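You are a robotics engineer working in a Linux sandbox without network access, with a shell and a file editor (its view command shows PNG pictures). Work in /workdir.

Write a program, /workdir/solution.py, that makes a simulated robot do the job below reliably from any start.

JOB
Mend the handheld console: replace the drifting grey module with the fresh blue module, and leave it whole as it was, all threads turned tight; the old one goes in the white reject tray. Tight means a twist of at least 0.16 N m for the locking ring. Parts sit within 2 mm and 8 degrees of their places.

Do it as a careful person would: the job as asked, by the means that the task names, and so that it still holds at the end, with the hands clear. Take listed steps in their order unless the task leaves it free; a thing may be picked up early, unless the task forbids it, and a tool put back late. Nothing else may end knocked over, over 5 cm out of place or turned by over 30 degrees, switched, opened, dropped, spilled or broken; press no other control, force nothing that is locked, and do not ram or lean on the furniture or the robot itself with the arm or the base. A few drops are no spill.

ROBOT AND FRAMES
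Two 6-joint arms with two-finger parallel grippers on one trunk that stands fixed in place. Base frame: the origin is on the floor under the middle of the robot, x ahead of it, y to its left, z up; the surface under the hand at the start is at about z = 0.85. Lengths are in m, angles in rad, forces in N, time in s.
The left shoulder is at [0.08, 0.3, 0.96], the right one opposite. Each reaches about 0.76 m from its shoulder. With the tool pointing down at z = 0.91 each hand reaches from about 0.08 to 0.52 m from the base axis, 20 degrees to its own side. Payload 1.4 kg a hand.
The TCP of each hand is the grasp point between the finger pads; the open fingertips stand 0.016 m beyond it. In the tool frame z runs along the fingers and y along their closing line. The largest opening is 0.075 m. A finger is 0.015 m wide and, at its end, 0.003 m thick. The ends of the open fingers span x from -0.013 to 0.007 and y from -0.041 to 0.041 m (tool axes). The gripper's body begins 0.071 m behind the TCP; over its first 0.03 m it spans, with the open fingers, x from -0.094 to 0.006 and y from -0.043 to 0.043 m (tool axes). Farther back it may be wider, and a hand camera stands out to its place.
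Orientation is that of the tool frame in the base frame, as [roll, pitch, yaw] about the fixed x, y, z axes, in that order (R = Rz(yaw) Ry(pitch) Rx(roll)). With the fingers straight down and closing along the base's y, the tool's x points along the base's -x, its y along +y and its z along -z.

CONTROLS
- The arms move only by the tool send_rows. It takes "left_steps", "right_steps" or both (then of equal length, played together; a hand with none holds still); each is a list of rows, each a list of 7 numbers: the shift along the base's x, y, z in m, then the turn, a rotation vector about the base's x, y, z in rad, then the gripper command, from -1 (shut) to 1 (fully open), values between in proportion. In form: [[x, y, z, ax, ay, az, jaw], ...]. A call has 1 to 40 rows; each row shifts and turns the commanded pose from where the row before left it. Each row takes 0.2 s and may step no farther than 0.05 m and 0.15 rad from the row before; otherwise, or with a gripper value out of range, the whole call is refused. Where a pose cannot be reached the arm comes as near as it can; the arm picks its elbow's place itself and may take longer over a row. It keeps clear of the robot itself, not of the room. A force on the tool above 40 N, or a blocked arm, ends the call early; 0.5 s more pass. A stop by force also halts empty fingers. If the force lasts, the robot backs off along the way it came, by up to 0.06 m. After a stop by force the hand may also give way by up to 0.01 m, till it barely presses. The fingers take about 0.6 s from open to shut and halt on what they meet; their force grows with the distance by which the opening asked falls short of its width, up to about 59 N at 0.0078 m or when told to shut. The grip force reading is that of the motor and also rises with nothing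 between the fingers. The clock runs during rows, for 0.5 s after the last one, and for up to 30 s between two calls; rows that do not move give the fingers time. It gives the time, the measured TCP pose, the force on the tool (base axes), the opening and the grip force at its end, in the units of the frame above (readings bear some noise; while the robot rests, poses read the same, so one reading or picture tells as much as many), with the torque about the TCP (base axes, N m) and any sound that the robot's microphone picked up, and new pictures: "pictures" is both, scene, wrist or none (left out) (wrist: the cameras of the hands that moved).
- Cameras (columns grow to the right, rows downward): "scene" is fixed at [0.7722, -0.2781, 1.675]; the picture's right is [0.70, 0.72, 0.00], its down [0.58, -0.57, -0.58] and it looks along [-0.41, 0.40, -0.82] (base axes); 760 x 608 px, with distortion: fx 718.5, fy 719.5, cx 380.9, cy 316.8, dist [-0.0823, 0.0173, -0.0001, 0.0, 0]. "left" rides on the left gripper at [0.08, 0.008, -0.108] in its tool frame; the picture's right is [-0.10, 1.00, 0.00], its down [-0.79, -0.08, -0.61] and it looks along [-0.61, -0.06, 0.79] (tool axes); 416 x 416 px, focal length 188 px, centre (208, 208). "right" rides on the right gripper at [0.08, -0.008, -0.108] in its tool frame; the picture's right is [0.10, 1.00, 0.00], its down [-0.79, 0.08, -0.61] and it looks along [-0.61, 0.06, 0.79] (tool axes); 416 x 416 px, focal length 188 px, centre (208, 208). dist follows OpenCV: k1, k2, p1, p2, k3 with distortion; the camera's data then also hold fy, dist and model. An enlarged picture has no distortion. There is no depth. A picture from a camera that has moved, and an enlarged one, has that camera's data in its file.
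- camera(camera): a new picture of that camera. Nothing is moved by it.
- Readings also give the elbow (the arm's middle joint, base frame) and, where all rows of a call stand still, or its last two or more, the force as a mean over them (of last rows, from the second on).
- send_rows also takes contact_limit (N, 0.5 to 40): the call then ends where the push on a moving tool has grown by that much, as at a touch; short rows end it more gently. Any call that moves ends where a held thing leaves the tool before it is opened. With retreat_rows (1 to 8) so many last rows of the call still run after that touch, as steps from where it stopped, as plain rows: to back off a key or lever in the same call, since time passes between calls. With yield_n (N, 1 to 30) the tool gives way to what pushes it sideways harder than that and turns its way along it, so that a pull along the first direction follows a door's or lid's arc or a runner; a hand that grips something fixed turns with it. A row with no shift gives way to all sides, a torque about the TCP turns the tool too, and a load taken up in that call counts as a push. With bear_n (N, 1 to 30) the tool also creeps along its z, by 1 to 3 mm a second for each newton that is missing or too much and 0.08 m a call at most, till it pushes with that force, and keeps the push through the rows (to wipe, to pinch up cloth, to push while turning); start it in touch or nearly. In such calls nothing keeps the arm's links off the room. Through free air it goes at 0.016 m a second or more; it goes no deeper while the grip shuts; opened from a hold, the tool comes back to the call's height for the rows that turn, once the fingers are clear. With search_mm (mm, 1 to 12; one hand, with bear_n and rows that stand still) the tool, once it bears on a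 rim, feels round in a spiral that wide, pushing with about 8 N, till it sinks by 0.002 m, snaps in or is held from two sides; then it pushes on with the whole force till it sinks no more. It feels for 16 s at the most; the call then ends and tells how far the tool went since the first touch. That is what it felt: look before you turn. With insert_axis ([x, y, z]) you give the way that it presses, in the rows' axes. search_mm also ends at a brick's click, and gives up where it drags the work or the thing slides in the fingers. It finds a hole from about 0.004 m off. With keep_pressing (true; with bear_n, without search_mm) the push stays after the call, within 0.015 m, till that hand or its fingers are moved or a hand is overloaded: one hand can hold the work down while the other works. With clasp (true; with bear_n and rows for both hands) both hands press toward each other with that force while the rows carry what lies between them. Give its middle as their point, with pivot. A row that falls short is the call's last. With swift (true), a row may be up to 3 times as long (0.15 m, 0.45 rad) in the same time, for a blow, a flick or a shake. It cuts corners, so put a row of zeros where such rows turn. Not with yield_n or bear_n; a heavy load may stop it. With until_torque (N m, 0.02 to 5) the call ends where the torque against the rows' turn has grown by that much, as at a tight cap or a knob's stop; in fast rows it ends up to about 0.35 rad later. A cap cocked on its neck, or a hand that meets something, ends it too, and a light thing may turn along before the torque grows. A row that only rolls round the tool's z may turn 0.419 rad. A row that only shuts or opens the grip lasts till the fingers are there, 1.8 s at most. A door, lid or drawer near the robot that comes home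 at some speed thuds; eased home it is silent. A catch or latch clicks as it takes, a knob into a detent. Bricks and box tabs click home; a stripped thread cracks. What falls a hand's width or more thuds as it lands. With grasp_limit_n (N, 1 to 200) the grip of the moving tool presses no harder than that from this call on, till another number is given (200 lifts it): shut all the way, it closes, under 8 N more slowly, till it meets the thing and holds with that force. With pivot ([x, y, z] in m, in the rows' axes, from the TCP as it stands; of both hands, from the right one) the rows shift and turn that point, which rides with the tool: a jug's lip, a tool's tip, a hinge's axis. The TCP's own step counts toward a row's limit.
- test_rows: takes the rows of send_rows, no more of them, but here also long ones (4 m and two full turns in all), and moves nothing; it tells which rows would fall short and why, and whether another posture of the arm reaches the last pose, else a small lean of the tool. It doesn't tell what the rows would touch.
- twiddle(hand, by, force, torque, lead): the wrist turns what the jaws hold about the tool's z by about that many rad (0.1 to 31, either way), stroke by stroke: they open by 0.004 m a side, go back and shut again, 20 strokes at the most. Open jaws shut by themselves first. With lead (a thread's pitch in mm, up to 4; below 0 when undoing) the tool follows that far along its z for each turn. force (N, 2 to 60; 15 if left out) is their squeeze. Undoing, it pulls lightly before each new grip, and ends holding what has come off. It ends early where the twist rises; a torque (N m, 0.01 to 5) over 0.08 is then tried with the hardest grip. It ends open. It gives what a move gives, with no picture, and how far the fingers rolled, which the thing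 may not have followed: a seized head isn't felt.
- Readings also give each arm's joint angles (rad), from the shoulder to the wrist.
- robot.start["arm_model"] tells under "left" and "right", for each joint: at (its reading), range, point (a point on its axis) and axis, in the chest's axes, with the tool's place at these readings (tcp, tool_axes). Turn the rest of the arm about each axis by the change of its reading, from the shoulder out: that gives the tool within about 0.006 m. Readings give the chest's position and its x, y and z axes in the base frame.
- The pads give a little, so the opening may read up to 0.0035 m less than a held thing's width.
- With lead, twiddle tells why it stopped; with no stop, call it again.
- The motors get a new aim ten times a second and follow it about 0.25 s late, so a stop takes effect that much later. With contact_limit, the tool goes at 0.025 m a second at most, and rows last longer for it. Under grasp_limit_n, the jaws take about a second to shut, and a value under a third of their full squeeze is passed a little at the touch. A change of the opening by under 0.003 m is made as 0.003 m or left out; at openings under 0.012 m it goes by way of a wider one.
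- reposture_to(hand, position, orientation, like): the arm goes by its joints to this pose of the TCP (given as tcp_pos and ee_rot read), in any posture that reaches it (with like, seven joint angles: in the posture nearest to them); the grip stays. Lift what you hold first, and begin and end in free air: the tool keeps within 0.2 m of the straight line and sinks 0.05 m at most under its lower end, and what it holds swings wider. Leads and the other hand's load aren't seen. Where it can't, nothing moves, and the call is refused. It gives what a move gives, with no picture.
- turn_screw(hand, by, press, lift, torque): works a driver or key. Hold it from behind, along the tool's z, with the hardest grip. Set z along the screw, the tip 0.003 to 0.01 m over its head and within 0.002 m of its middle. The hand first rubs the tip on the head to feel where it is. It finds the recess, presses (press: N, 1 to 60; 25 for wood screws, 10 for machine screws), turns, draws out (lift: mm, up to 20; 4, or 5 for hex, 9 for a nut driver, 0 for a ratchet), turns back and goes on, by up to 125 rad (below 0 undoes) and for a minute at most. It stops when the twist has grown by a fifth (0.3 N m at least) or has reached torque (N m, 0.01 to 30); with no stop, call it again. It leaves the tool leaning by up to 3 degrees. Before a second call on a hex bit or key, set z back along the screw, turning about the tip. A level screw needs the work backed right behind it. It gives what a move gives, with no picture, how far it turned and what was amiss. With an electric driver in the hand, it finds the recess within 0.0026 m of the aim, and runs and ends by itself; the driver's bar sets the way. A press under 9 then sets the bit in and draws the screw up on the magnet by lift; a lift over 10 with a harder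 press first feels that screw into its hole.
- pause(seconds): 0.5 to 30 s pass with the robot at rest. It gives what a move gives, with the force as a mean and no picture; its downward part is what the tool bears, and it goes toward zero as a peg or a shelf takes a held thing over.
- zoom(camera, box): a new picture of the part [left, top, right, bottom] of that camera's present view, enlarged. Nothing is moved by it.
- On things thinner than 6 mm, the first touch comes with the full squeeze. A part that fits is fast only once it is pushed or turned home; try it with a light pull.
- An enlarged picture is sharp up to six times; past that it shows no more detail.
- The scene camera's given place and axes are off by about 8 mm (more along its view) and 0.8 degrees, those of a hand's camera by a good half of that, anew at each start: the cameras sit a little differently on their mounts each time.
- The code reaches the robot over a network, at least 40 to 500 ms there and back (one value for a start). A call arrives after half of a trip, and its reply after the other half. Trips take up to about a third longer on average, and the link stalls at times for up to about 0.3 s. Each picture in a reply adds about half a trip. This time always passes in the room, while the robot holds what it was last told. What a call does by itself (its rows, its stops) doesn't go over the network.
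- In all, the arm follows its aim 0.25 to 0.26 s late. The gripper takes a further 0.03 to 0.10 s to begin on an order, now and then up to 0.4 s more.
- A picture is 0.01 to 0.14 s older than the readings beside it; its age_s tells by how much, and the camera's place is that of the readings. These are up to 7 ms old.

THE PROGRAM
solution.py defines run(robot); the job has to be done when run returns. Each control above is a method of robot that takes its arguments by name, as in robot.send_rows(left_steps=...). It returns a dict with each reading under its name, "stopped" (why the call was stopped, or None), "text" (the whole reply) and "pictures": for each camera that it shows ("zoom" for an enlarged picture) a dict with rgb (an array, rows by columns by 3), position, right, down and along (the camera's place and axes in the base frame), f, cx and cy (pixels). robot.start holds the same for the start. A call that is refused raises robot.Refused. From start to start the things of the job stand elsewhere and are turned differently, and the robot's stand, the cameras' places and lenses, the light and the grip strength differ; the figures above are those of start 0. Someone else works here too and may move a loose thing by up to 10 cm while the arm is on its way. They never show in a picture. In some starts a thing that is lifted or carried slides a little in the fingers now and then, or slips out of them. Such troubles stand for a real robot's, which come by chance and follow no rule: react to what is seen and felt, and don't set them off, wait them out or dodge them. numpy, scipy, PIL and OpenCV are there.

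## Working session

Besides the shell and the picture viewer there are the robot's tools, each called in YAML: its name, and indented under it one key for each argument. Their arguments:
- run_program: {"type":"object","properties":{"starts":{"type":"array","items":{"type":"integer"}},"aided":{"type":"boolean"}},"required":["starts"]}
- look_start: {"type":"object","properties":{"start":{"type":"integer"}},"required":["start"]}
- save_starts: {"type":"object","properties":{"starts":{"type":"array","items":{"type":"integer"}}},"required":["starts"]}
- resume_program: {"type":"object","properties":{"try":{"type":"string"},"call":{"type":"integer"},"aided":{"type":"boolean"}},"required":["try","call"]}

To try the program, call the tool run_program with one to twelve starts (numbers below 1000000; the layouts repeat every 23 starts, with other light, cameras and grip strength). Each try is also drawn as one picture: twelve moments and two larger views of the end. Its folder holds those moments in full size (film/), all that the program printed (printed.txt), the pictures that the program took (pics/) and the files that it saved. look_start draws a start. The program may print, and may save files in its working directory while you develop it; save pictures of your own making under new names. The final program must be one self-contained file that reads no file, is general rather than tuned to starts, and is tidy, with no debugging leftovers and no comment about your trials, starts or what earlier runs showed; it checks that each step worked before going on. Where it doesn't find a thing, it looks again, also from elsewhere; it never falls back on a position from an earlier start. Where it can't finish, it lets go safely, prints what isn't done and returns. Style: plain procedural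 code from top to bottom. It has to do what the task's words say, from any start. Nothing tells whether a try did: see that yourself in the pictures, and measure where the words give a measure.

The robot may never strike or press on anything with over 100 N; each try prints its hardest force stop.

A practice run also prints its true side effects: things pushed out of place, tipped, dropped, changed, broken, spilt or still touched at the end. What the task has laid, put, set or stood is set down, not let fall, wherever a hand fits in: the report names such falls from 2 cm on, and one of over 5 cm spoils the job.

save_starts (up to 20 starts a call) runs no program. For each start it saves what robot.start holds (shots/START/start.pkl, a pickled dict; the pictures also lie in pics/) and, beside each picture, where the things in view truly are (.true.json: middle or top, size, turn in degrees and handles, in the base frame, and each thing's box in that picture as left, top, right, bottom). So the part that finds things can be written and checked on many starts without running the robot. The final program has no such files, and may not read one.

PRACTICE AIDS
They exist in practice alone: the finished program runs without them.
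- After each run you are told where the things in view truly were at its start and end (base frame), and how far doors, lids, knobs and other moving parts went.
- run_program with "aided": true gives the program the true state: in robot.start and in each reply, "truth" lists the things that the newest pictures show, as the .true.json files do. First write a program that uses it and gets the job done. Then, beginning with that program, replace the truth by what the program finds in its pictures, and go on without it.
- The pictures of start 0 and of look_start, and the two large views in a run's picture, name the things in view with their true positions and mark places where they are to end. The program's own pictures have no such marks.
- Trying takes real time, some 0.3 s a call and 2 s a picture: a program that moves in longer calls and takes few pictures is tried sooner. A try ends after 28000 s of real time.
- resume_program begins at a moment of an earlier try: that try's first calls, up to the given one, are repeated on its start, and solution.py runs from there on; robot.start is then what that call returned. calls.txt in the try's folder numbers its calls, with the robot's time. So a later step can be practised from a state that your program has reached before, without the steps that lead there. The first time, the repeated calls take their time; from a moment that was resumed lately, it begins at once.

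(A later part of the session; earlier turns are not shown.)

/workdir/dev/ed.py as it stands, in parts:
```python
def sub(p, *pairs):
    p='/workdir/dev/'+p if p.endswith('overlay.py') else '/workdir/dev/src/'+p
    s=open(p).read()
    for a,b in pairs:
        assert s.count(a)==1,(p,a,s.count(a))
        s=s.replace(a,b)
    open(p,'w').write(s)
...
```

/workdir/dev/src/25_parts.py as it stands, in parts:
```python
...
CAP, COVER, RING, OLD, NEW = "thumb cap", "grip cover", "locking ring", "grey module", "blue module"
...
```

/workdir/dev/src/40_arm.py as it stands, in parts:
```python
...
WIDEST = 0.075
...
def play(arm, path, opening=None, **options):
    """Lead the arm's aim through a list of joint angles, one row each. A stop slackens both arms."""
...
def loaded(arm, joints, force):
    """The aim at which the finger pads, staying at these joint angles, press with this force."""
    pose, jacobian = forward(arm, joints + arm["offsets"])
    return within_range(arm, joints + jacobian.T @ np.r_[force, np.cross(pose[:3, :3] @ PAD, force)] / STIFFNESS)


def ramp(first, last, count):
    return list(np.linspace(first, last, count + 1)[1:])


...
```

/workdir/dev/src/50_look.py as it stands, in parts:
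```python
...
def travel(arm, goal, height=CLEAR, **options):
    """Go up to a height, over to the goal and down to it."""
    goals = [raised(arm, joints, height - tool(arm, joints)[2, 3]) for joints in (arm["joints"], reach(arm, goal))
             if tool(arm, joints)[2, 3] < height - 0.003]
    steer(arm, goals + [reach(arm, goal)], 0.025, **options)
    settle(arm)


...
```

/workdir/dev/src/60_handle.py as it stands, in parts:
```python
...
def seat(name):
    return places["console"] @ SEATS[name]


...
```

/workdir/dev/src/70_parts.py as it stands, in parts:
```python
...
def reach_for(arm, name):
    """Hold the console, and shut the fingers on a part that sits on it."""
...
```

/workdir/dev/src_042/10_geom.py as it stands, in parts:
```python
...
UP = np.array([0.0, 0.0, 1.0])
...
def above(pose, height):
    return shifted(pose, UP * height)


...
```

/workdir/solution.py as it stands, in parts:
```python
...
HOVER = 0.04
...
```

```bash
cd /workdir; cat dev/src/50_look.py
```

```text
# ---------------------------------------------------------------- looking

TABLE = 0.85
BOARD = TABLE + 0.014
CLEAR = TABLE + 0.08
GRIP_TOP = frame([-12 * MM, 0, 20 * MM])
LOOKOUTS = [(0.40, 0.08), (0.42, 0.30), (0.52, 0.12), (0.40, -0.12), (0.52, -0.10), (0.52, 0.36), (0.40, -0.32),
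            (0.32, 0.16), (0.32, -0.05)]
CALIBRATION_VIEWS = [(0, 20, 0), (-50, 28, -50), (0, 38, 0), (45, 30, 45), (0, 28, -50), (0, 28, 50),
                     (-25, 42, -40), (-30, 34, 40), (25, 42, 40), (60, 40, 45)]

places = {}     # the pose at which each thing was last seen; the console's is that of its socket
spots = {}      # where each part may be laid aside, the best pose first
seated = set()  # the parts that are on the console
lost = set()    # the parts that have to be searched for
snags = []      # solids where the fingers met something unknown


def as_picture(shot, pose):
    rgb, centre = shot["rgb"], np.array([shot["cx"], shot["cy"]])
    if "dist" in shot:
        lens = [np.array([[shot["f"], 0, shot["cx"]], [0, fy, shot["cy"]], [0, 0, 1]])
                for fy in (shot["fy"], shot["f"])]
        rgb = cv2.undistort(rgb, lens[0], np.array(shot["dist"], float), None, lens[1])
    smooth = cv2.GaussianBlur(rgb.astype(np.float32), (0, 0), 0.7)
    return {"smooth": smooth, "pose": pose, "f": shot["f"], "centre": centre}


def overview():
    shot = arms["left"]["robot"].camera(camera="scene")["pictures"]["scene"]
    return as_picture(shot, camera_pose(shot))


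def wide_view(arm):
    return as_picture(arm["robot"].camera(camera=arm["name"])["pictures"][arm["name"]], tool(arm) @ arm["mount"])


def close_up(arm, point, size):
    """An enlarged picture from the hand's camera that spans size about this point."""
    view = dict(arm["lens"], pose=tool(arm) @ arm["mount"])
    depth = max(apply(inv(view["pose"]), point)[2], 0.05)
    half = int(np.clip(size * view["f"] / depth / 2, view["size"] / 12 + 1, view["size"] / 2))
    x, y = map(int, np.clip(project(view, point), half, view["size"] - half))
    reply = arm["robot"].zoom(camera=arm["name"], box=[x - half, y - half, x + half, y + half])
    return as_picture(reply["pictures"]["zoom"], view["pose"])


def fingers(arm):
    """The solids with which the hand hides things from its camera."""
    one = placed(frame([0, arm["width"] / 2, 0]), FINGER)
    return placed(tool(arm), one + placed(np.diag([1.0, -1, 1, 1]), one))


def patches(picture, mask, z):
    """The middle, the two sides and the outline in the picture of each patch of a mask, taken to lie at height z."""
    mask = cv2.morphologyEx(mask.astype(np.uint8), cv2.MORPH_CLOSE, np.ones((3, 3)))
    found = []
    for contour in cv2.findContours(mask, cv2.RETR_EXTERNAL, cv2.CHAIN_APPROX_SIMPLE)[0]:
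        pixels = cv2.convexHull(contour)[:, 0]
        if len(pixels) > 2 and rays(picture, pixels)[:, 2].max() < -0.1:
            outline = np.float32([on_level(picture, pixel + 0.5, z)[:2] / MM for pixel in pixels])
            middle, sides, _ = cv2.minAreaRect(outline)
            found.append((np.r_[np.array(middle) * MM, z], np.sort(sides) * MM, pixels))
    return found


def travel(arm, goal, height=CLEAR, **options):
    """Go up to a height, over to the goal and down to it."""
    goals = [raised(arm, joints, height - tool(arm, joints)[2, 3]) for joints in (arm["joints"], reach(arm, goal))
             if tool(arm, joints)[2, 3] < height - 0.003]
    steer(arm, goals + [reach(arm, goal)], 0.025, **options)
    settle(arm)


def other(arm):
    return arms["right" if arm["name"] == "left" else "left"]


def rest(arm):
    """Take the hand out of the way, to its own side."""
    if arm["presses"]:
        arm["presses"] = False
        play(arm, ramp(arm["aim"], arm["touch"], 8))
        move(arm, above(tool(arm), 0.02), pace=0.005)
    pose = hand_at(np.array([0.36, 0.32 * arm["side"], 0.96]), hand_turn(0, 20 * DEG))
    if norm(gap(tool(arm), pose)[:3]) > 0.02:
        travel(arm, pose)


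def make_room(arm, point):
    """Send the other hand away if it is near this point."""
    if arm["side"] * (point[1] - pads(other(arm))[1]) < (0.16 if other(arm)["presses"] else 0.25):
        rest(other(arm))


def survey(arm, point):
    """A wide picture of the table about this point."""
    point = np.array(point[:2])
    make_room(arm, point)
    out = point - [0.08, 0.3 * arm["side"]]
    for back, lean in ((0.03, 22), (0.05, 26), (0.08, 30), (0.12, 34), (0.2, 40)):
        turn = hand_turn(np.arctan2(out[1], out[0]) / 2, lean * DEG)
        pose = hand_at(np.r_[point - back * out / norm(out), 0.985], turn)
        if joints_for(arm, pose, bend=0.9) is not None:
            travel(arm, pose, opening=None if arm["holds"] else WIDEST)
            break
    return wide_view(arm)


def surveys(first=()):
    """Wide pictures of one part of the table after another, each with the arm that took it."""
    for point in [*first, *LOOKOUTS]:
        arm = arms["left" if point[1] > 0 else "right"]
        yield arm, survey(arm, point)


# ---------------------------------------------------------------- finding the console and calibrating on it

def grips_in(picture):
    """The console's pose from its two orange grips, or None."""
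    grips = [middle for middle, sides, _ in patches(picture, colour_map(picture, "orange") > 0.5, BOARD + 0.015)
             if 0.035 < sides[0] < 0.1 and 0.08 < sides[1] < 0.14]
    pairs = [(abs(norm(a - b) - 0.182), a, b) for a in grips for b in grips if a[1] > b[1]]
    if not pairs or min(pairs, key=lambda pair: pair[0])[0] > 0.03:
        return None
    _, left, right = min(pairs, key=lambda pair: pair[0])
    turn = UP * np.arctan2(right[0] - left[0], left[1] - right[1])
    return frame([*(left + right)[:2] / 2, BOARD], turn) @ frame([0.012, 0.091, 0])


def solve_calibration(arm, mount, views, guess):
    """Find the joints' offsets, the camera's mount and the grip's pose that explain the views best. Gives that
    pose and by how far the worst view misses it."""
    doubt = np.r_[0.003, 0.015, 0.015, 0.05, 0.04, 0.06, [0.004] * 3, [0.006] * 3, 0.1, 0.1, 0.5]
    noise = np.array([0.0005, 0.0005, 0.0005, 0.005, 0.005, 0.003])

    def grip(unknowns):
        return nudge(guess, np.r_[unknowns[12:14], 0, 0, 0, unknowns[14]])

    def misses(unknowns):
        seen = [forward(arm, joints + unknowns[:6])[0] @ nudge(mount, unknowns[6:12]) @ pose for joints, pose in views]
        return np.array([gap(grip(unknowns) @ GRIP_TOP, pose @ GRIP_TOP) for pose in seen])

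    best = least_squares(lambda x: np.r_[(misses(x) / noise).ravel(), x / doubt], np.zeros(15), x_scale=doubt).x
    arm["offsets"], arm["mount"] = best[:6], nudge(mount, best[6:12])
    return grip(best), norm(misses(best)[:, :3], axis=1).max()


def rough_poses(arm, picture, grip):
    """The poses that a grip may have, going by its orange patch, for each amount by which the wrist may sag."""
    poses = [grip]
    for sag in (0, -0.035, 0.035, -0.07, 0.07, -0.105, 0.105):
        error = tool(arm, arm["joints"] + [0, 0, 0, sag, 0, 0]) @ inv(tool(arm))
        view = dict(picture, pose=error @ picture["pose"])
        found = [spot for spot, sides, _ in patches(view, colour_map(picture, "orange") > 0.5, BOARD + 0.013)
                 if sides[0] > 0.03 and sides[1] < 0.16]
        spot = min(found, key=lambda spot: norm(spot - grip[:3, 3]), default=(grip @ GRIP_TOP)[:3, 3])
        poses += [inv(error) @ frame([*spot[:2], BOARD], UP * (yaw_of(grip) + turn * DEG)) @ frame([0.012, 0, 0])
                  for turn in range(-9, 10, 3)]
    return poses


def calibrate(arm, shape, grip):
    """Look at one grip of the console from several sides. Gives its pose as this arm then has it."""
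    views, miss = [], 0
    for yaw, lean, toward in np.array(CALIBRATION_VIEWS) * DEG:
        spot = (grip @ GRIP_TOP)[:3, 3]
        pose = hand_at(spot + UP * 0.06, hand_turn(yaw, lean, toward))
        if len(views) == 6 or joints_for(arm, pose, bend=0.95) is None:
            continue
        move(arm, pose, opening=WIDEST)
        picture = close_up(arm, spot, 0.15 if views else 0.23)
        seen, quality = recognise(picture, shape, rough_poses(arm, picture, grip), [0.01] * 3 + [0.05] * 3, fingers(arm))
        if quality > 0.7:
            views.append((arm["joints"], inv(picture["pose"]) @ seen))
            grip, miss = solve_calibration(arm, arm["rated mount"], views, grip)
    if len(views) < 3 or miss > 0.003:
        raise Trouble("the console was not seen well enough")
    return grip


def find_console():
    left, right = arms["left"], arms["right"]
    for arm in (left, right):
        arm.update(offsets=np.zeros(6), shift=np.eye(4), mount=arm["rated mount"])
        rest(arm)
    hint = grips_in(overview())
    sightings = (grips_in(picture) for _, picture in surveys([] if hint is None else [hint[:3, 3] - [0, 0.07, 0]]))
    console = next((pose for pose in sightings if pose is not None), hint)
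    if console is None:
        raise Trouble("the console was not found")
    rest(right)
    console = calibrate(left, LEFT_GRIP, console)
    rest(left)
    right["shift"] = console @ RIGHT_STICK @ inv(calibrate(right, RIGHT_GRIP, console @ RIGHT_STICK))
    if norm(apply(right["shift"], pads(right)) - pads(right)) > 0.02:
        raise Trouble("the two hands do not agree on where the console is")
    places["console"] = console


def console_shape():
    if COVER in seated:
        return LEFT_GRIP if CAP in seated else SCREEN + SHAPES[COVER]
    return SOCKET + next((SHAPES[name] for name in (RING, OLD, NEW) if name in seated), [])


def look_at_console(arm):
    """See where the console is now, by the grip on this arm's side."""
    shape, end = (console_shape(), np.eye(4)) if arm["name"] == "left" else (RIGHT_GRIP, RIGHT_STICK)
    guess = places["console"] @ end
    hidden = fingers(arm) + (placed(carried(arm), SHAPES[arm["holds"]], "mask") if arm["holds"] else [])
    picture = close_up(arm, (guess @ GRIP_TOP)[:3, 3] - UP * 0.01, 0.14)
    spread = [0.003, 0.003, 0.001, 0.01, 0.01, 0.02]
    pose, quality, _ = fit([picture], shape, guess, spread, hidden, reach=3 * MM)
    if quality < 0.75:
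        turned = [nudge(guess, np.r_[0, 0, 0, UP * turn * DEG]) for turn in range(-8, 9, 2)]
        pose, quality = recognise(picture, shape, turned, spread, hidden, 0.02)
    if quality < 0.65 and arm["name"] == "right":
        turned = [nudge(guess, np.r_[0, 0, 0, UP * turn * DEG]) for turn in range(-40, 41, 4)]
        pose, quality = recognise(wide_view(arm), shape, turned, spread, hidden, 0.12)
    if quality < 0.65:
        rest(arms["right"])
        raise Trouble("the console was not where it had been")
    if arm["name"] == "left":
        places["console"] = upright(pose)
    elif norm(gap(guess, pose)[:2]) > 0.006 or abs(gap(guess, pose)[5]) > 2 * DEG:
        places["console"] = upright(pose, BOARD) @ inv(end)


def hold_console():
    """Press the console onto the table with the right hand's shut fingers on its screen."""
    right = arms["right"]
    if right["presses"]:
        return
    turns = [hand_turn(-10 * DEG, lean * DEG, 65 * DEG) for lean in (25, 29, 33, 37, 41)]
    spot = np.array([-12, -116, 9]) * MM
    hover = apply(places["console"], spot) + UP * 0.045
    turn = next((turn for turn in turns if joints_for(right, hand_at(hover, turn), bend=0.85) is not None), turns[-1])
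    if not arms["left"]["holds"]:
        make_room(right, hover)
    travel(right, hand_at(hover, turn), opening=0)
    look_at_console(right)
    pose = hand_at(apply(places["console"], spot), turn)
    move(right, above(pose, 0.02))
    lead(right, above(pose, -0.002))
    right["touch"] = right["aim"]
    try:
        play(right, ramp(right["aim"], loaded(right, right["aim"], -right["force"] * UP), 8))
    except Trouble:   # the soft arm counts as blocked when it gives too far
        right["force"] = max(right["force"] - 2.5, 16)
        raise
    right["presses"] = True
    if right["push"] < 12:
        raise Trouble("the console could not be held down")
```

```bash
cd /workdir; cat dev/src/60_handle.py
```

```text
# ---------------------------------------------------------------- finding loose things

LIKENESS = {   # each part's colour, the width of a view that shows it whole, and the size of its patches of colour
    CAP: ("spot", 0.05, 0.002), COVER: ("orange", 0.14, 0.025), RING: ("gold", 0.08, 0.012),
    OLD: ("spot", 0.05, 0.002), NEW: ("blue", 0.05, 0.005),
}
ROUND = (CAP, RING)
GRID = 0.002
CONSOLE_MIDDLE = frame([-0.012, -0.091, 0])
BESIDE = {CAP: (0.02, 0.3), COVER: (0, 0.41), RING: (-0.06, 0.31)}   # from the console's middle
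ROOM = {CAP: (0.06, 0.08), COVER: (0.124, 0.1), RING: (0.07, 0.09), OLD: (0.06, 0.08), NEW: (0.06, 0.08)}


def middle(name, pose):
    return apply(pose, np.array(GRIPS[name][0]) * MM * [1, 1, 0.7])


def centred(name, pose):
    """The pose of a part whose middle is over this pose."""
    return pose @ frame(-middle(name, np.eye(4)) * [1, 1, 0])


def locate(arm, name, guesses, span=0.015):
    """Look closely for a part at these rough poses. Tells whether it is there."""
    picture = close_up(arm, middle(name, guesses[0]), LIKENESS[name][1] + span)
    pose, quality = recognise(picture, SHAPES[name], guesses, [0.005, 0.005, 0.002, 0.02, 0.02, 0.1], fingers(arm), span)
    if quality > 0.6:
        places[name] = upright(pose)
    return quality > 0.6


def table_map(arm, picture):
    """A grid of points on the table beside the console, and which of them are seen to be bare."""
    xs, ys = np.meshgrid(np.arange(-0.13, 0.13, GRID), np.arange(-0.25, 0.5, GRID), indexing="ij")
    points = apply(upright(places["console"] @ CONSOLE_MIDDLE, TABLE), np.stack([xs, ys, 0 * xs], -1))
    pixels = project(picture, points).astype(np.float32) - 0.5
    seen = ((pixels > 2) & (pixels < [picture["smooth"].shape[1] - 2, project(picture, pads(arm))[1] - 8])).all(2)
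    seen &= (np.abs(xs) > 0.052) | (np.abs(ys) > 0.12)
    for name in set(places) & set(SHAPES) - seated - lost:
        seen &= norm(points - places[name][:3, 3], axis=2) > min(LIKENESS[name][1] / 3, 0.025)
    if not seen.any():
        raise Trouble("no bare table was seen")
    top = np.log(cv2.GaussianBlur(cv2.remap(picture["smooth"], pixels, None, cv2.INTER_LINEAR), (0, 0), 1) + 20)
    change = top - np.median(top[seen], axis=0)
    light = change.mean(2)
    return points, seen & (np.abs(light) < 0.55) & (norm(change - light[..., None], axis=2) < 0.15)


def bare_spots(arm, name):
    """Poses on the table at which this hand can lay a part, the best first. Modules go before the console, midway
    between the arms, and the other parts beside it."""
    centre = places["console"] @ CONSOLE_MIDDLE
    wishes = [apply(centre, [*BESIDE[name], 0])] if name in BESIDE else []
    for wish in wishes + [apply(centre, [-0.09, 0, 0]) * [1, 0, 1], apply(centre, [-0.05, 0.25, 0])]:
        points, bare = table_map(arm, survey(arm, wish))
        sizes = [tuple(int((side + extra) / GRID) | 1 for side in ROOM[name][::-1]) for extra in (0, 0.05)]
        near, far = (cv2.boxFilter(np.float32(bare), -1, size, borderType=cv2.BORDER_CONSTANT)[::5, ::5]
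                     for size in sizes)
        points, far = points[::5, ::5][near > 0.985], far[near > 0.985]
        poses = [centred(name, frame(point, centre[:3, :3]))
                 for point in points[np.argsort(norm((points - wish)[:, :2], axis=1) - 0.15 * far)]]
        poses = [pose for pose in poses[:150] if any(can_hold(arm, hold, [pose], 1.0) for hold in holds(name)[:2])]
        if poses:
            return poses
    raise Trouble(f"no room was found for the {name}")


def known_solids(but):
    """The console and the loose parts whose places are known."""
    loose = set(places) & set(SHAPES) - seated - lost - {but}
    return placed(places["console"], BODY) + [piece for name in loose for piece in placed(places[name], SHAPES[name])]


def hints(picture, name):
    """Spots where the picture shows something of a part's colour that is not known to be something else."""
    colour, _, blur = LIKENESS[name]
    xs, ys = np.meshgrid(np.arange(0.22, 0.64, GRID), np.arange(-0.55, 0.66, GRID))
    points = np.stack([xs, ys, 0 * xs + TABLE + 0.01], -1)
    pixels = project(picture, points).astype(np.float32) - 0.5
    likeness = cv2.GaussianBlur(cv2.remap(colour_map(picture, colour), pixels, None, cv2.INTER_LINEAR), (0, 0), blur / GRID)
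    peaks = (likeness >= cv2.dilate(likeness, np.ones((15, 15)))) & (likeness > 0.28) & (xs < 0.62)
    free = first_hit(picture, pixels[peaks], known_solids(name))[0] < 0
    blue = hints(picture, NEW) if colour == "spot" else []
    return [spot for spot in points[peaks][free] if all(norm(spot - other) > 0.022 for other in blue)]


def search(name):
    """Look for a loose part, first where it was last seen and then all over the table."""
    last = places.get(name, places["console"])[:3, 3]
    first = [last] if name in places else sorted(hints(overview(), name), key=lambda spot: norm(spot - last))[:2]
    for arm, picture in surveys(first):
        for spot in sorted(hints(picture, name), key=lambda spot: norm(spot - last))[:6]:
            turns = [0] if name in ROUND else range(0, 360, 12)
            if locate(arm, name, [centred(name, frame([*spot[:2], TABLE], UP * turn * DEG)) for turn in turns], 0.025):
                return lost.discard(name)
    raise Trouble(f"the {name} was not found")


def tray_in(picture):
    """The middle of the white tray with the red lettering, or None."""
    red, green, blue = np.moveaxis(picture["smooth"], 2, 0)
    trays = []
    for spot, sides, outline in patches(picture, colour_map(picture, "white") > 0.75, TABLE + 0.005):
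        inside = cv2.erode(cv2.fillConvexPoly(np.zeros(red.shape, np.uint8), outline, 1), np.ones((5, 5))) > 0
        if 0.075 < sides[0] and sides[1] < 0.125 and inside.sum() > 1000:
            redness = red[inside] / (green[inside] + 1)
            if np.percentile(redness, 99.5) > np.median(redness) + 0.05:
                trays.append((np.median(blue[inside] / (red[inside] + 1)), spot))
    return max(trays, key=lambda tray: tray[0])[1] if trays else None


def find_tray():
    right = arms["right"]
    first = places.get("tray", places["console"] @ frame([0, -0.29, 0]))[:3, 3]
    for point in [first, first - [0.06, 0, 0], first + [0.06, 0, 0], *(p for p in LOOKOUTS if p[1] < 0.1)]:
        spot = tray_in(survey(right, point))
        if spot is not None:
            places["tray"] = frame([*spot[:2], TABLE + 0.004])
            return
    raise Trouble("the reject tray was not found")


# ---------------------------------------------------------------- picking up and setting down

HOVER = 0.04
CARRY = TABLE + 0.044
GRIPS = {   # where the pads go on each part (mm), the least and the most that it reads across (mm), the squeeze (N)
    CAP: ((0, 0, 15.5), 6, 21, 20),
    COVER: ((-12, 0, 14), 50, 56, 200),
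    RING: ((0, 0, 13.5), 41, 47, 200),
    OLD: ((0, 0, 15), 12, 22, 200),
    NEW: ((0, 0, 15), 12, 22, 200),
}


def seat(name):
    return places["console"] @ SEATS[name]


def holds(name, yaws=(0,)):
    """The tool's poses in a part's axes at which it can be held, the most upright first."""
    return [hand_at((np.array(GRIPS[name][0]) + [along, 0, 0]) * MM, hand_turn(yaw * DEG, lean * DEG))
            for along in ((0, -25, 25) if name == COVER and len(yaws) > 1 else (0,))
            for lean in (14, 20, 26) for yaw in yaws]


def can_hold(arm, hold, poses, bend):
    return all(joints_for(arm, above(pose @ hold, rise), 0.045, bend) is not None
               for pose in poses for rise in (0, HOVER))


def choose(options, what):
    for option in options:
        return option
    raise Trouble(f"no way was found to {what}")


def clearance(name):
    return GRIPS[name][2] * MM + 0.018


def fingertips(pose, opening):
    one = FINGERTIP + [0, opening / 2, 0]
    return apply(pose, one), apply(pose, one * [1, -1, 1])


def opening_at(name, pose):
    """The widest opening, or 0 for none, at which the fingers fit down round a loose part with the tool at pose."""
    others = known_solids(name) + snags
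    for opening in clearance(name) - np.array([0, 0.006, 0.011]):
        tips = np.vstack(fingertips(pose, opening))
        if all((tips @ piece["planes"][:, :3].T + piece["planes"][:, 3]).max(1).min() > 0.003 for piece in others):
            return opening
    return 0


def gripping(arm, name):
    return GRIPS[name][1] * MM < arm["width"] < GRIPS[name][2] * MM


def see_in_hand(arm):
    """Measure how the part lies between the fingers."""
    name, guess = arm["holds"], carried(arm)
    if not gripping(arm, name):
        raise Trouble(f"the {name} is not in the fingers")
    shape = SHAPES[name]
    if name == CAP:   # rubber, so the grip squashes it
        shape = [hull("dark", piece["points"] / MM * [1, min(1, arm["width"] / 0.018), 1]) for piece in shape]
    picture = close_up(arm, middle(name, guess), LIKENESS[name][1])
    spread = [0.002] * 3 + [0.05] * 3
    pose, quality, _ = fit([picture], shape, guess, spread, fingers(arm), reach=3 * MM)
    if quality < 0.65:
        across, centre = tool(arm)[:3, 1], middle(name, guess)
        guesses = [frame(centre + UP * z, across * tip * DEG) @ shifted(guess, -centre)
                   for z in (0, -0.005) for tip in range(-24, 25, 8)]
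        pose, quality = max((pose, quality), recognise(picture, shape, guesses, spread, fingers(arm), 0.008),
                            key=lambda result: result[1])
    if quality > 0.5:
        arm["load"] = inv(tool(arm)) @ pose
    return quality > 0.5


def take_hold(arm, name, hold, opening):
    """Lower the open fingers round a part and shut them."""
    pose = places[name] @ hold
    move(arm, pose, pace=0.008, opening=opening)
    for _ in range(3):
        if norm(gap(pose, tool(arm))[:3]) > 0.003 and arm["push"] < 4.5:
            move(arm, pose, pace=0.002)
    if gap(pose, tool(arm))[2] > 0.0045:
        if name not in seated:
            snags.extend(hull("mask", tips / MM + np.eye(3)[np.arange(9) % 3]) for tips in fingertips(pose, opening))
        raise Trouble(f"the fingers met something beside the {name}")
    set_fingers(arm, 0, grasp_limit_n=GRIPS[name][3])
    if not gripping(arm, name):
        raise Trouble(f"the fingers did not shut on the {name}")
    arm["load"] = inv(hold)
    snags.clear()


def let_go(arm, opening=WIDEST):
    """Open the fingers where they are and take them up."""
    arm["holds"] = None
    set_fingers(arm, opening)
    if pads(arm)[2] < CLEAR - 0.02:
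        steer(arm, [raised(arm, arm["joints"], 0.03)], 0.008)
        settle(arm)


def pick_up(arm, name, hold):
    make_room(arm, places[name][:3, 3])
    travel(arm, above(places[name] @ hold, HOVER), opening=WIDEST)
    if not locate(arm, name, [places[name]]):
        lost.add(name)
        raise Trouble(f"the {name} was not where it had been")
    opening = opening_at(name, places[name] @ hold) or clearance(name) - 0.011
    set_fingers(arm, opening)
    take_hold(arm, name, hold, opening)
    arm["holds"] = name
    spots[name] = [places[name], *spots.get(name, [])]
    move(arm, above(tool(arm), 0.015), pace=0.008)
    see_in_hand(arm)


def carry(arm, pose):
    """Take the held part to a pose, low above whatever stands on the table."""
    if norm(pose[:2, 3] - places["console"][:2, 3]) > 0.02:
        make_room(arm, pose[:3, 3])
    goal, step = reach(arm, pose @ inv(arm["load"])), gap(carried(arm), pose)
    stops = [raised(arm, arm["joints"], CARRY - carried(arm)[2, 3]), raised(arm, goal, CARRY - pose[2, 3])]
    steer(arm, (stops if norm(step[:2]) > 0.01 or abs(step[5]) > 0.2 else []) + [goal], 0.025)
    settle(arm)


def set_down(arm, pose):
    name = arm["holds"]
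    carry(arm, above(pose, 0.012))
    see_in_hand(arm)
    lead(arm, above(pose, 0.006) @ inv(arm["load"]), above(pose, -0.004) @ inv(arm["load"]))
    if carried(arm)[2, 3] > pose[2, 3] + 0.007:
        raise Trouble(f"something was in the way of the {name}")
    places[name] = upright(carried(arm), max(carried(arm)[2, 3], pose[2, 3]))
    let_go(arm, opening_at(name, tool(arm)) or clearance(name) - 0.011)
    if not locate(arm, name, [places[name]]):
        lost.add(name)


def lay_aside(arm):
    """Set the held part down on its best spot. If that is taken, the next try uses another."""
    name = arm["holds"]
    best = spots[name][0]
    spots[name].sort(key=lambda spot: norm(spot[:2, 3] - best[:2, 3]) < 0.05)
    set_down(arm, best)


def hold_for(arm, name, start, goal, yaws=(0,), bends=(1.0, 0.55)):
    """The hold in which this hand can take a loose part from one pose to another, or None."""
    return next((hold for bend in bends for hold in holds(name, yaws)
                 if opening_at(name, start @ hold) and can_hold(arm, hold, [start, goal], bend)), None)


def ways_to_turn(name, taker, goal, spots):
    """The hand, hold and new pose by which a part can be laid so that the taker can bring it to the goal."""
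    for spot in spots:
        for turn in (0, -30, 30, -60, 60, -85, 85):
            pose = frame(spot[:3, 3], UP * (yaw_of(goal) + turn * DEG))
            if hold_for(taker, name, pose, goal) is not None:
                for arm in (taker, other(taker)):
                    hold = hold_for(arm, name, places[name], pose, (0, 180) if name == COVER else (0, 180, 90, -90))
                    if hold is not None and opening_at(name, pose @ hold):
                        yield arm, hold, pose


def move_over(name, taker, goal):
    """Turn a part where it lies, or else lay it on a bare spot."""
    way = next(ways_to_turn(name, taker, goal, [places[name]]), None)
    way = way or next(ways_to_turn(name, taker, goal, bare_spots(taker, name)[::7]), None)
    if way is None:
        snags.clear()
        lost.add(name)
        raise Trouble(f"no way was found to move the {name}")
    pick_up(way[0], name, way[1])
    set_down(way[0], way[2])


def fetch(arm, name, goal):
    """Get a loose part into this hand, in a hold in which it can be brought to the goal."""
    for _ in range(4):
        if name in lost:
            search(name)
        poses = [frame(places[name][:3, 3], UP * (yaw_of(goal) + turn * DEG)) for turn in (0, -30, 30, -60, 60, -85, 85)]
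        for bend in (1.0, 0.55):
            for pose in poses if name in ROUND else [places[name]]:
                hold = hold_for(arm, name, pose, goal, bends=[bend])
                if hold is not None:
                    places[name] = pose
                    return pick_up(arm, name, hold)
        move_over(name, arm, goal)
    raise Trouble(f"the {name} could not be taken")
```

```bash
cd /workdir; cat dev/src/70_parts.py dev/src/80_run.py; cat dev/overlay.py
```

```text
# ---------------------------------------------------------------- taking the console apart

STROKE = (-55 * DEG, 35 * DEG)


def reach_for(arm, name):
    """Hold the console, and shut the fingers on a part that sits on it."""
    hold = choose((hold for bend in (1.0, 0.55) for hold in holds(name) if can_hold(arm, hold, [seat(name)], bend)),
                  f"reach the {name}")
    hold_console()
    travel(arm, above(seat(name) @ hold, HOVER), opening=WIDEST)
    look_at_console(arm)
    places[name] = seat(name)
    take_hold(arm, name, hold, clearance(name))


def pull(arm, name, lifts):
    """Pull upward, harder each time. Tells whether the part has come away."""
    start, height = arm["aim"], tool(arm)[2, 3]
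    for lift in lifts:
        play(arm, line(arm, arm["aim"], raised(arm, start, lift), 0.004))
        if tool(arm)[2, 3] - height > 0.45 * lift:
            seated.discard(name)
            arm["holds"] = name
            return True
    play(arm, ramp(arm["aim"], start, 4))
    return False


def about_socket(arm, angle):
    return places["console"] @ frame(turn=UP * angle) @ inv(arm["load"])


def swing(arm, first, last, pace, rise=0.0):
    """Turn the hand about the socket's axis, from one angle to another."""
    angles = np.linspace(first, last, int(abs(last - first) / pace) + 2)
    path = [reach(arm, above(about_socket(arm, angle), rise)) for angle in angles]
    play(arm, [within_range(arm, b + FRICTION * np.tanh((b - a) / (0.02 * pace))) for a, b in zip(path, path[1:])])


def new_grip(arm, first, last):
    """Let go of the ring, turn back above the console's edges and take hold again."""
    set_fingers(arm, clearance(RING))
    lead(arm, above(about_socket(arm, first), 0.01))
    swing(arm, first, last, 0.12, 0.01)
    lead(arm, about_socket(arm, last))
    set_fingers(arm, 0)
    if not gripping(arm, RING):
        raise Trouble("the fingers did not shut on the locking ring")


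def unscrew(arm):
    for stroke in range(12):
        new_grip(arm, STROKE[1] if stroke else 0, STROKE[0])
        swing(arm, *STROKE, 0.12 if stroke else 0.06)
        if stroke > 2 and pull(arm, RING, [0.018]):
            return True
    return False


def take_off(name):
    """Take a part off the console and lay it on the table."""
    left = arms["left"]
    if name not in spots:
        spots[name] = bare_spots(left, name)
    if name in seated:
        reach_for(left, name)
        if not (unscrew(left) if name == RING else pull(left, name, (0.03, 0.042, 0.054, 0.066, 0.08))):
            raise Trouble(f"the {name} did not come off")
    if left["holds"]:
        lay_aside(left)


def reject_old_module():
    right = arms["right"]
    if not right["holds"]:
        find_tray()
        fetch(right, OLD, places["tray"])
    set_down(right, places["tray"])
    find_tray()
    if not locate(right, OLD, [places[OLD]]) or norm(places[OLD][:2, 3] - places["tray"][:2, 3]) > 0.03:
        lost.add(OLD)
        raise Trouble("the grey module is not in the reject tray")


# ---------------------------------------------------------------- putting it together

ENTRIES = {   # the edge that leads (mm), the tilt about x and y (degrees), and how far off it is first set down (mm)
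    NEW: ((-10.5, 11), (-5.5, -5.5), (3, -3)),
    RING: ((-19.5, 0), (0, -5), (-1.5, 0)),
    COVER: ((-62, 27), (-3, -2), (-2, 2)),
}
ENTERED = {NEW: 3.8 * MM, RING: 3.4 * MM, COVER: 1.8 * MM, CAP: 4.7 * MM}   # no higher than this above the seat
STICK = (-1.1, 0.4)   # where the stick stands in the cover's hole (mm)
PUSHES = {NEW: (25, 30, 34), COVER: (25, 30, 34), CAP: (13, 18, 23)}


def over_seat(arm, offset):
    """The tool's pose with the held part so far from its seat."""
    return seat(arm["holds"]) @ frame(np.array(offset) * MM) @ inv(arm["load"])


def height_over_seat(arm):
    return (inv(seat(arm["holds"])) @ carried(arm))[2, 3]


def slide_in(arm):
    """Set the part down tilted and a little off, slide its low edge against its stop, and lay it flat."""
    toe, tilt, start = (np.r_[values, 0] for values in ENTRIES[arm["holds"]])
    way = apply(places["console"], -start / norm(start)) - places["console"][:3, 3]

    def pose(offset, share):
        return (places["console"] @ frame((toe + offset) * MM, tilt * share * DEG) @ frame(-toe * MM)
                @ inv(arm["load"]))

    move(arm, pose(start + 10 * UP, 1), pace=0.008)
    work(arm, [(pose(start + 2.5 * UP, 1), 0 * UP, 6), (pose(start + 2.5 * UP, 1), -3.5 * UP, 3),
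               (pose(2.5 * UP, 1), 3.6 * way - 3.5 * UP, 8), (pose(1.5 * UP, 0), 2.2 * way - 4.5 * UP, 7),
               (pose(1.5 * UP, 0), -2 * UP, 3)])


def feel_for_stick(arm):
    """Lower the cap onto the stick, and circle lightly on its tip until it drops."""
    move(arm, over_seat(arm, [*STICK, 11]), pace=0.008)
    work(arm, [(over_seat(arm, [*STICK, 3.5]), 0 * UP, 7), (over_seat(arm, [*STICK, 3.5]), -UP, 2)])
    for radius in (1.5, 3, 4.5):
        if height_over_seat(arm) > ENTERED[CAP]:
            work(arm, [(over_seat(arm, [x, y, 3.5]), -UP, 1) for x, y in [*circle(radius, *STICK, 12), STICK]])
    work(arm, [(over_seat(arm, [*STICK, 2]), -2 * UP, 3)])


def push_home(arm):
    """Push straight down, harder each time. Tells whether the part snapped in."""
    for force in PUSHES[arm["holds"]]:
        work(arm, [(over_seat(arm, [0, 0, 0]), -force * UP, 8)])
        snapped = "snap" in arm["news"]
        if snapped or arm["push"] > 31:
            break
    work(arm, [(over_seat(arm, [0, 0, 0]), 0 * UP, 10)])
    return snapped


def tighten():
    """Turn the ring down in short steps until the twist has grown well beyond the wrist's friction."""
    left, twists = arms["left"], []
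    reach_for(left, RING)
    angles = np.linspace(STROKE[1], STROKE[0], 12)
    for stroke in range(11):
        new_grip(left, STROKE[0] if stroke else 0, STROKE[1])
        for first, last in zip(angles, angles[1:]):
            swing(left, first, last, 0.05)
            twists.append(left["twist"])
            if len(twists) > 1 and np.mean(twists[-2:]) - min(np.median(twists), 0.14) > 0.22:
                return let_go(left, clearance(RING))
    raise Trouble("the locking ring did not get tight")


def put_on(name):
    """Fetch a part and fix it in its place on the console."""
    left = arms["left"]
    if not left["holds"]:
        fetch(left, name, seat(name))
    for attempt in range(8):
        carry(left, above(seat(name), 0.016 if name == CAP else 0.03))
        hold_console()
        see_in_hand(left)
        look_at_console(left)
        if name == CAP:
            feel_for_stick(left)
        else:
            slide_in(left)
        if height_over_seat(left) < ENTERED[name] + 0.25 * MM * attempt and (name == RING or push_home(left)):
            break
    else:
        raise Trouble(f"the {name} did not go into its place")
    places[name], left["holds"] = seat(name), None
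    seated.add(name)
    let_go(left, clearance(name))


# ---------------------------------------------------------------- the job

def recover(arm):
    """After a step has gone wrong: keep a part that is still in the fingers, else open them and draw the hand back."""
    name = arm["holds"]
    if name:
        set_fingers(arm, 0)
        if gripping(arm, name):
            return
        places[name] = upright(carried(arm), TABLE)
        lost.add(name)
    if not arm["presses"]:
        let_go(arm, max(arm["opening"], arm["width"] + 0.015))
        rest(arm)


def persist(step, *arguments):
    """Do a step, trying again where it goes wrong."""
    for attempt in range(TRIES):
        try:
            for arm in list(arms.values())[::(-1) ** (attempt + 1)] if attempt else ():
                recover(arm)
            return step(*arguments)
        except Trouble:
            if attempt == TRIES - 1:
                raise


TRIES = 8
STEPS = [("find the console", find_console),
         *((f"take off the {name}", take_off, name) for name in (CAP, COVER, RING, OLD)),
         ("put the grey module in the reject tray", reject_old_module),
         *((f"put on the {name}", put_on, name) for name in (NEW, RING)),
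         ("tighten the locking ring", tighten),
         *((f"put on the {name}", put_on, name) for name in (COVER, CAP))]


def withdraw(arm):
    """Lay down what the hand still holds, and take the hand out of the way."""
    if arm["holds"]:
        lay_aside(arm)
    rest(arm)


def run(robot):
    arms.update(left=new_arm(robot, "left"), right=new_arm(robot, "right"))
    seated.update((CAP, COVER, RING, OLD))
    lost.add(NEW)
    for number, (_, *step) in enumerate(STEPS):
        try:
            persist(*step)
        except Trouble as trouble:
            print(f"Stopped because {trouble}. Not done:", "; ".join(words for words, *_ in STEPS[number:]))
            break
    for arm in arms.values():
        try:
            persist(withdraw, arm)
        except Trouble as trouble:
            print(f"The {arm['name']} hand is not clear, because {trouble}.")
# ======== development overlay ========
import pickle, os, time, sys
np.set_printoptions(precision=4, suppress=True, linewidth=200)
DEV = {"calls": 0, "n": 0, "truth": {}, "t0": time.time(), "clock": 0}
LOGF = open("log.txt", "w"); CALLF = open("forces.txt", "w")
def log(*a):
    print("[%d %.0f]" % (DEV["calls"], DEV["clock"]), *a, file=LOGF, flush=True)
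def pstr(T):
    return "(%.1f %.1f %.1f | %.1f %.1f %.1f)" % (*(T[:3, 3] * 1e3), *(Rotation.from_matrix(T[:3, :3]).as_euler("xyz", degrees=True)))
def gstr(g): return "(%.1f %.1f %.1f | %.1f %.1f %.1f)" % (*(g[:3] * 1e3), *(g[3:] / DEG))
def truth_str(*keys):
    return "; ".join("%s %s y%s t%s%s" % (n, [round(v*1e3) for v in t["centre"]], t["yaw"], t["tilt"], "" if c == DEV["calls"] else "(old)") for n, (c, t) in DEV["truth"].items() if any(k in n for k in keys))
class Spy:
    def __init__(self, robot): self.robot, self.start, self.Refused = robot, robot.start, robot.Refused
    def __getattr__(self, name):
        def call(**kw):
            DEV["calls"] += 1
            r = getattr(self.robot, name)(**kw)
            DEV["last"] = r; DEV["clock"] = r.get("clock", DEV["clock"])
            for t in r.get("truth", []) if r.get("pictures") else []:
                if "centre" in t and "tilt" in t: DEV["truth"][t["name"]] = (DEV["calls"], t)
            if name == "send_rows":
                print(DEV["calls"], "%.1f" % r["clock"], list(kw)[0][0], len(list(kw.values())[0]), *["%s F%s T%s w%.1f g%.0f" % (s[0], r[s + "_ft_force"], r[s + "_ft_torque"], 1e3 * r[s + "_gripper_width"], r[s + "_finger_force"]) for s in ("left", "right")], file=CALLF, flush=True)
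                extra = " | ".join(l for l in r["text"].split("\n") if not l.startswith(("clock", "left_", "right_", "chest", "left joints", "right joints", "stops so far")))
                if extra or r["stopped"]: log("   >>", r["stopped"], extra[:300])
            return r
        return call
def draw(pic, T, shape, others=()):
    im = np.ascontiguousarray(np.clip(pic["smooth"][:, :, ::-1], 0, 255).astype(np.uint8))
    e = find_edges(pic, T, shape, others, 2.0)
    if len(e):
        for a, row in zip(project(pic, apply(T, edge_points(shape, e))), e):
            ok = row[8] > 0.3 and abs((row[4:6] - a) @ row[6:8]) < 1.5
            cv2.circle(im, tuple(np.round(a * 16 - 8).astype(int).tolist()), 12, (0, 255, 0) if ok else (255, 0, 255), -1, cv2.LINE_AA, 4)
    return im
def shape_name(shape):
    for k, v in list(SHAPES.items()) + [(k, v) for k, v in globals().items() if isinstance(v, list) and k.isupper()]:
        if v is shape: return k.replace(" ", "")
    return "shape%d" % len(shape)
def note_fit(kind, pic, shape, T, q, others, guess):
    DEV["n"] += 1; os.makedirs("fits", exist_ok=True); nm = shape_name(shape)
    im = draw(pic, T, shape, others); cv2.putText(im, "%d c%d %s %.2f" % (DEV["n"], DEV["calls"], nm, q), (4, 16), 0, 0.55, (0, 255, 255), 1, cv2.LINE_AA)
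    cv2.imwrite("fits/%03d.jpg" % DEV["n"], im, [1, 88])
    pickle.dump(dict(pic={k: (pic[k].astype(np.float16) if k == "smooth" else pic[k]) for k in ("smooth", "pose", "f", "centre")}, shape=nm, T=T, q=q, others=others, guess=guess), open("fits/%03d.pkl" % DEV["n"], "wb")) if DEV.get("keep") else 0
    log("  %s#%d %s q=%.2f %s d%s" % (kind, DEV["n"], nm, q, pstr(T), gstr(gap(guess, T))))
_fit, _recognise = fit, recognise
def fit(pictures, shape, guess, spread, others=(), *a, **k):
    out = _fit(pictures, shape, guess, spread, others, *a, **k)
    if not DEV.get("inner"): note_fit("fit", pictures[-1], shape, out[0], out[1], others, guess)
    return out
def recognise(picture, shape, guesses, spread, others=(), *a, **k):
    DEV["inner"] = True
    out = _recognise(picture, shape, guesses, spread, others, *a, **k)
    DEV["inner"] = False
    note_fit("rec", picture, shape, out[0], out[1], others, guesses[0])
    return out
def traced(name, show=lambda *a, **k: ""):
    inner = globals()[name]
    def outer(*a, **k):
        try:
            out = inner(*a, **k)
        except Trouble as t:
            if not getattr(t, "logged", False): log("!! TROUBLE in", name, ":", t, "|", truth_all()); t.logged = True; DEV["troubles"].append("%s@%d" % (t, DEV["calls"]))
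            raise
        log(name, show(out, *a, **k))
        return out
    globals()[name] = outer
DEV["troubles"] = []
def truth_all(): return truth_str("cap", "cover", "ring", "module", "console")
def armstr(arm): return "%s pads %s w %.1f F %.1f" % (arm["name"][0], (pads(arm) * 1e3).round(1), arm["width"] * 1e3, arm["push"])
def heldstr(arm): return armstr(arm) + (" part " + pstr(carried(arm)) if arm["holds"] else "")
traced("move", lambda o, arm, *p, **k: armstr(arm) + " err " + gstr(gap(p[-1], tool(arm))))
traced("travel", lambda o, arm, p, *a, **k: armstr(arm) + " err " + gstr(gap(p, tool(arm))))
traced("calibrate", lambda o, arm, *a: "%s %s offs %s mount %s" % (arm["name"], pstr(o), arm["offsets"].round(3), gstr(gap(arm["rated mount"], arm["mount"]))))
traced("look_at_console", lambda o, arm: pstr(places["console"]) + " " + truth_str("console"))
traced("hold_console", lambda o: armstr(arms["right"]))
traced("locate", lambda o, arm, name, *a: "%s %s %s | %s" % (name, o, pstr(places[name]) if name in places else "", truth_str(name.split()[-1])))
traced("see_in_hand", lambda o, arm: "%s %s hold %s | %s" % (o, heldstr(arm), pstr(frame(apply(inv(arm["load"]), PAD), inv(arm["load"])[:3, :3] @ np.diag([-1, 1, -1]))), truth_str(arm["holds"].split()[-1])))
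traced("take_hold", lambda o, arm, *a: armstr(arm))
traced("bare_spots", lambda o, *a: "%d %s" % (len(o), pstr(o[0])))
traced("set_down", lambda o, arm, p: pstr(p))
traced("pull", lambda o, arm, *a: "%s %s" % (o, armstr(arm)))
traced("new_grip", lambda o, arm, *a: armstr(arm))
traced("swing", lambda o, arm, f, a, *b: "%.0f twist %.2f F %.1f" % (a / DEG, arm["twist"], arm["push"]))
traced("slide_in", lambda o, arm: "h %.1f rel %s" % (height_over_seat(arm) * 1e3, pstr(inv(seat(arm["holds"])) @ carried(arm))))
traced("feel_for_stick", lambda o, arm: "h %.1f rel %s" % (height_over_seat(arm) * 1e3, pstr(inv(seat(arm["holds"])) @ carried(arm))))
traced("push_home", lambda o, arm: "%s h %.1f" % (o, height_over_seat(arm) * 1e3))
for _n in ("find_tray", "search", "move_over", "fetch", "unscrew", "find_console", "let_go", "recover", "rest"):
    traced(_n, lambda o, *a, **k: "%s %s" % ([x if isinstance(x, str) else x["name"] for x in a if isinstance(x, (str, dict))], o))
traced("carry", lambda o, arm, p: heldstr(arm) + " err " + gstr(gap(p, carried(arm))))
traced("grips_in", lambda o, p: None if o is None else pstr(o))
traced("tray_in", lambda o, p: "%s %s" % (o, truth_str("reject")))
traced("hints", lambda o, p, n: "%s %s" % (n, np.round(o, 3).tolist()))
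def keeping(name):
    inner = globals()[name]
    def outer(*a):
        pic = inner(*a); os.makedirs("wide", exist_ok=True)
        pickle.dump(dict(pic={k: (pic[k].astype(np.float16) if k == "smooth" else pic[k]) for k in ("smooth", "pose", "f", "centre")}, places=places, arm={k: v for k, v in a[0].items() if k != "robot"} if a else None,
                         truth=DEV["last"].get("truth")), open("wide/%03d.pkl" % DEV["calls"], "wb"))
        cv2.imwrite("wide/%03d.jpg" % DEV["calls"], np.clip(pic["smooth"][:, :, ::-1], 0, 255).astype(np.uint8), [1, 90])
        log(name)
        return pic
    globals()[name] = outer
keeping("wide_view"); keeping("overview")
STATE = ("places", "spots", "seated", "lost")
def checkpoint(name):
    pickle.dump(dict(arms={n: {k: v for k, v in a.items() if k != "robot"} for n, a in arms.items()}, calls=DEV["calls"], world={k: globals()[k] for k in STATE}), open("cp_%s.pkl" % name, "wb"))
def restore(robot, run, name):
    d = pickle.load(open("/workdir/runs/%s/cp_%s.pkl" % (run, name), "rb"))
    for a in d["arms"].values(): a["robot"] = robot
    arms.update(d["arms"])
    for k, v in d["world"].items(): globals()[k].clear(); globals()[k].update(v)
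    DEV["calls"] = d["calls"]
def save_pic(name, pic):
    pickle.dump({k: pic[k] for k in ("smooth", "pose", "f", "centre")}, open(name + ".pkl", "wb"))
RESUME, STOP = None, 99
_persist, _run = persist, run
def persist(step, *a):
    if step is withdraw: return _persist(step, *a)
    n = next(i for i, s in enumerate(ALL_STEPS) if s[1:] == (step, *a))
    if n >= STOP: raise SystemExit
    checkpoint("%d" % n); log("==== STEP", n, ALL_STEPS[n][0], "|", truth_all())
    return _persist(step, *a)
ALL_STEPS = list(STEPS)
def run(robot):
    spy = Spy(robot)
    try:
        if RESUME:
            restore(spy, *RESUME)
            for _, *step in ALL_STEPS[int(RESUME[1]):]: persist(*step)
            for arm in arms.values(): persist(withdraw, arm)
        else:
            _run(spy)
    except SystemExit: pass
    except Exception:
        import traceback; tb = traceback.format_exc(); log(tb); print(tb[-900:])
    log("END", truth_all())
    print("clock %.0f calls %d cpu %.0f" % (DEV["clock"], DEV["calls"], time.process_time()), DEV["troubles"])
```

```bash
cd /workdir; grep -h "hold_console r" runs/045_start*/log.txt | awk '{print $NF}' | sort -n | uniq -c | tr '\n' ';' | cut -c1-900; echo; grep -n "TROUBLE" runs/045_start10/log.txt | cut -c1-200; n=$(grep "TROUBLE" runs/045_start10/log.txt | tail -1 | sed 's/\[\([0-9]*\).*/\1/'); awk -v n=$n '$1>n-12 && $1<=n+1' runs/045_start10/forces.txt | cut -c1-200
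```

```text
      5 18.3;      1 18.6;      3 19.1;      3 20.1;      3 20.3;      5 20.5;      1 20.8;      5 21.0;      2 21.2;     11 21.4;      5 21.7;      8 21.9;      3 22.2;      5 22.5;      1 22.6;      6 22.9;      1 23.2;      1 23.7;

232:[195 362] !! TROUBLE in slide_in : stopped in row 14 (right hand): the force on the tool passed its limit at 40 N (the readings are from after the stop); the commanded pose is now the measured one
184 346.3 l 19 l F[3.3, 2.1, 0.8] T[-0.05, 0.01, 0.02] w74.8 g0 r F[0.1, -0.2, 21.7] T[-0.03, 0.09, -0.01] w0.0 g39
186 347.6 l 2 l F[1.1, -0.1, 0.1] T[-0.03, -0.02, -0.01] w64.7 g0 r F[-0.7, -0.2, 22.0] T[-0.07, 0.11, 0.02] w0.0 g38
187 349.4 l 6 l F[-1.1, 0.4, -0.2] T[0.01, -0.04, -0.03] w64.7 g0 r F[-1.4, -0.3, 22.5] T[-0.03, 0.1, 0.01] w0.0 g38
188 350.7 l 2 l F[-1.1, 0.0, 0.1] T[-0.01, 0.03, 0.02] w44.0 g54 r F[-1.2, 0.2, 21.1] T[-0.03, 0.12, 0.0] w0.0 g39
189 351.9 l 3 l F[-1.3, -0.3, -1.0] T[-0.01, -0.01, 0.03] w44.0 g54 r F[0.1, 0.1, 21.5] T[-0.03, 0.04, 0.0] w0.0 g38
191 356.6 l 20 l F[3.7, -1.3, 1.2] T[0.04, 0.08, 0.01] w44.0 g54 r F[0.4, -0.4, 21.7] T[-0.06, 0.08, -0.02] w0.0 g39
194 358.8 l 6 l F[-3.5, 1.3, -2.2] T[-0.05, -0.09, 0.04] w44.0 g53 r F[-0.2, -0.4, 21.3] T[-0.04, 0.14, 0.02] w0.0 g38
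195 362.2 l 28 l F[1.0, 0.1, -2.4] T[-0.06, 0.05, 0.02] w44.0 g53 r F[1.5, 0.0, 4.9] T[0.16, 0.03, 0.0] w0.0 g0
196 363.1 l 2 l F[-0.6, 0.3, -0.7] T[-0.1, 0.0, 0.01] w44.0 g54 r F[1.9, 1.4, 2.4] T[0.03, 0.08, -0.01] w0.0 g0
```

```bash
cd /workdir; cat dev/ed.py; python3 - <<'E'
import sys; sys.path.insert(0,'dev')
from ed import *
sub('50_look.py',
('def hold_console():','def hold_console(force=17):'),
('''        play(right, ramp(right["aim"], loaded(right, right["aim"], -right["force"] * UP), 8))''','''        play(right, ramp(right["aim"], loaded(right, right["aim"], -min(force, right["force"]) * UP), 8))'''),
('''if right["push"] < 12:''','''if right["push"] < 10:'''))
sub('70_parts.py',
('''    hold_console()
    travel(arm, above(seat(name) @ hold, HOVER), opening=WIDEST)''','''    travel(arm, above(seat(name) @ hold, HOVER), opening=WIDEST)'''),
('''    """Hold the console, and shut the fingers on a part that sits on it."""''','''    """Shut the fingers on a part that sits on the console."""'''),
('''        reach_for(left, name)
        if not''','''        hold_console(23)
        reach_for(left, name)
        if not'''),
('''    reach_for(left, RING)
    angles''','''    hold_console()
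    reach_for(left, RING)
    angles'''))
E
dev/build.sh dev/full.py
```

```text
def sub(p, *pairs):
    p='/workdir/dev/'+p if p.endswith('overlay.py') else '/workdir/dev/src/'+p
    s=open(p).read()
    for a,b in pairs:
        assert s.count(a)==1,(p,a,s.count(a))
        s=s.replace(a,b)
    open(p,'w').write(s)
def cut(p, start, end, new):
    p='/workdir/dev/src/'+p
    s=open(p).read(); a=s.index(start); b=s.index(end,a) if end else len(s)
    open(p,'w').write(s[:a]+new+s[b:])
1576 solution.py
```

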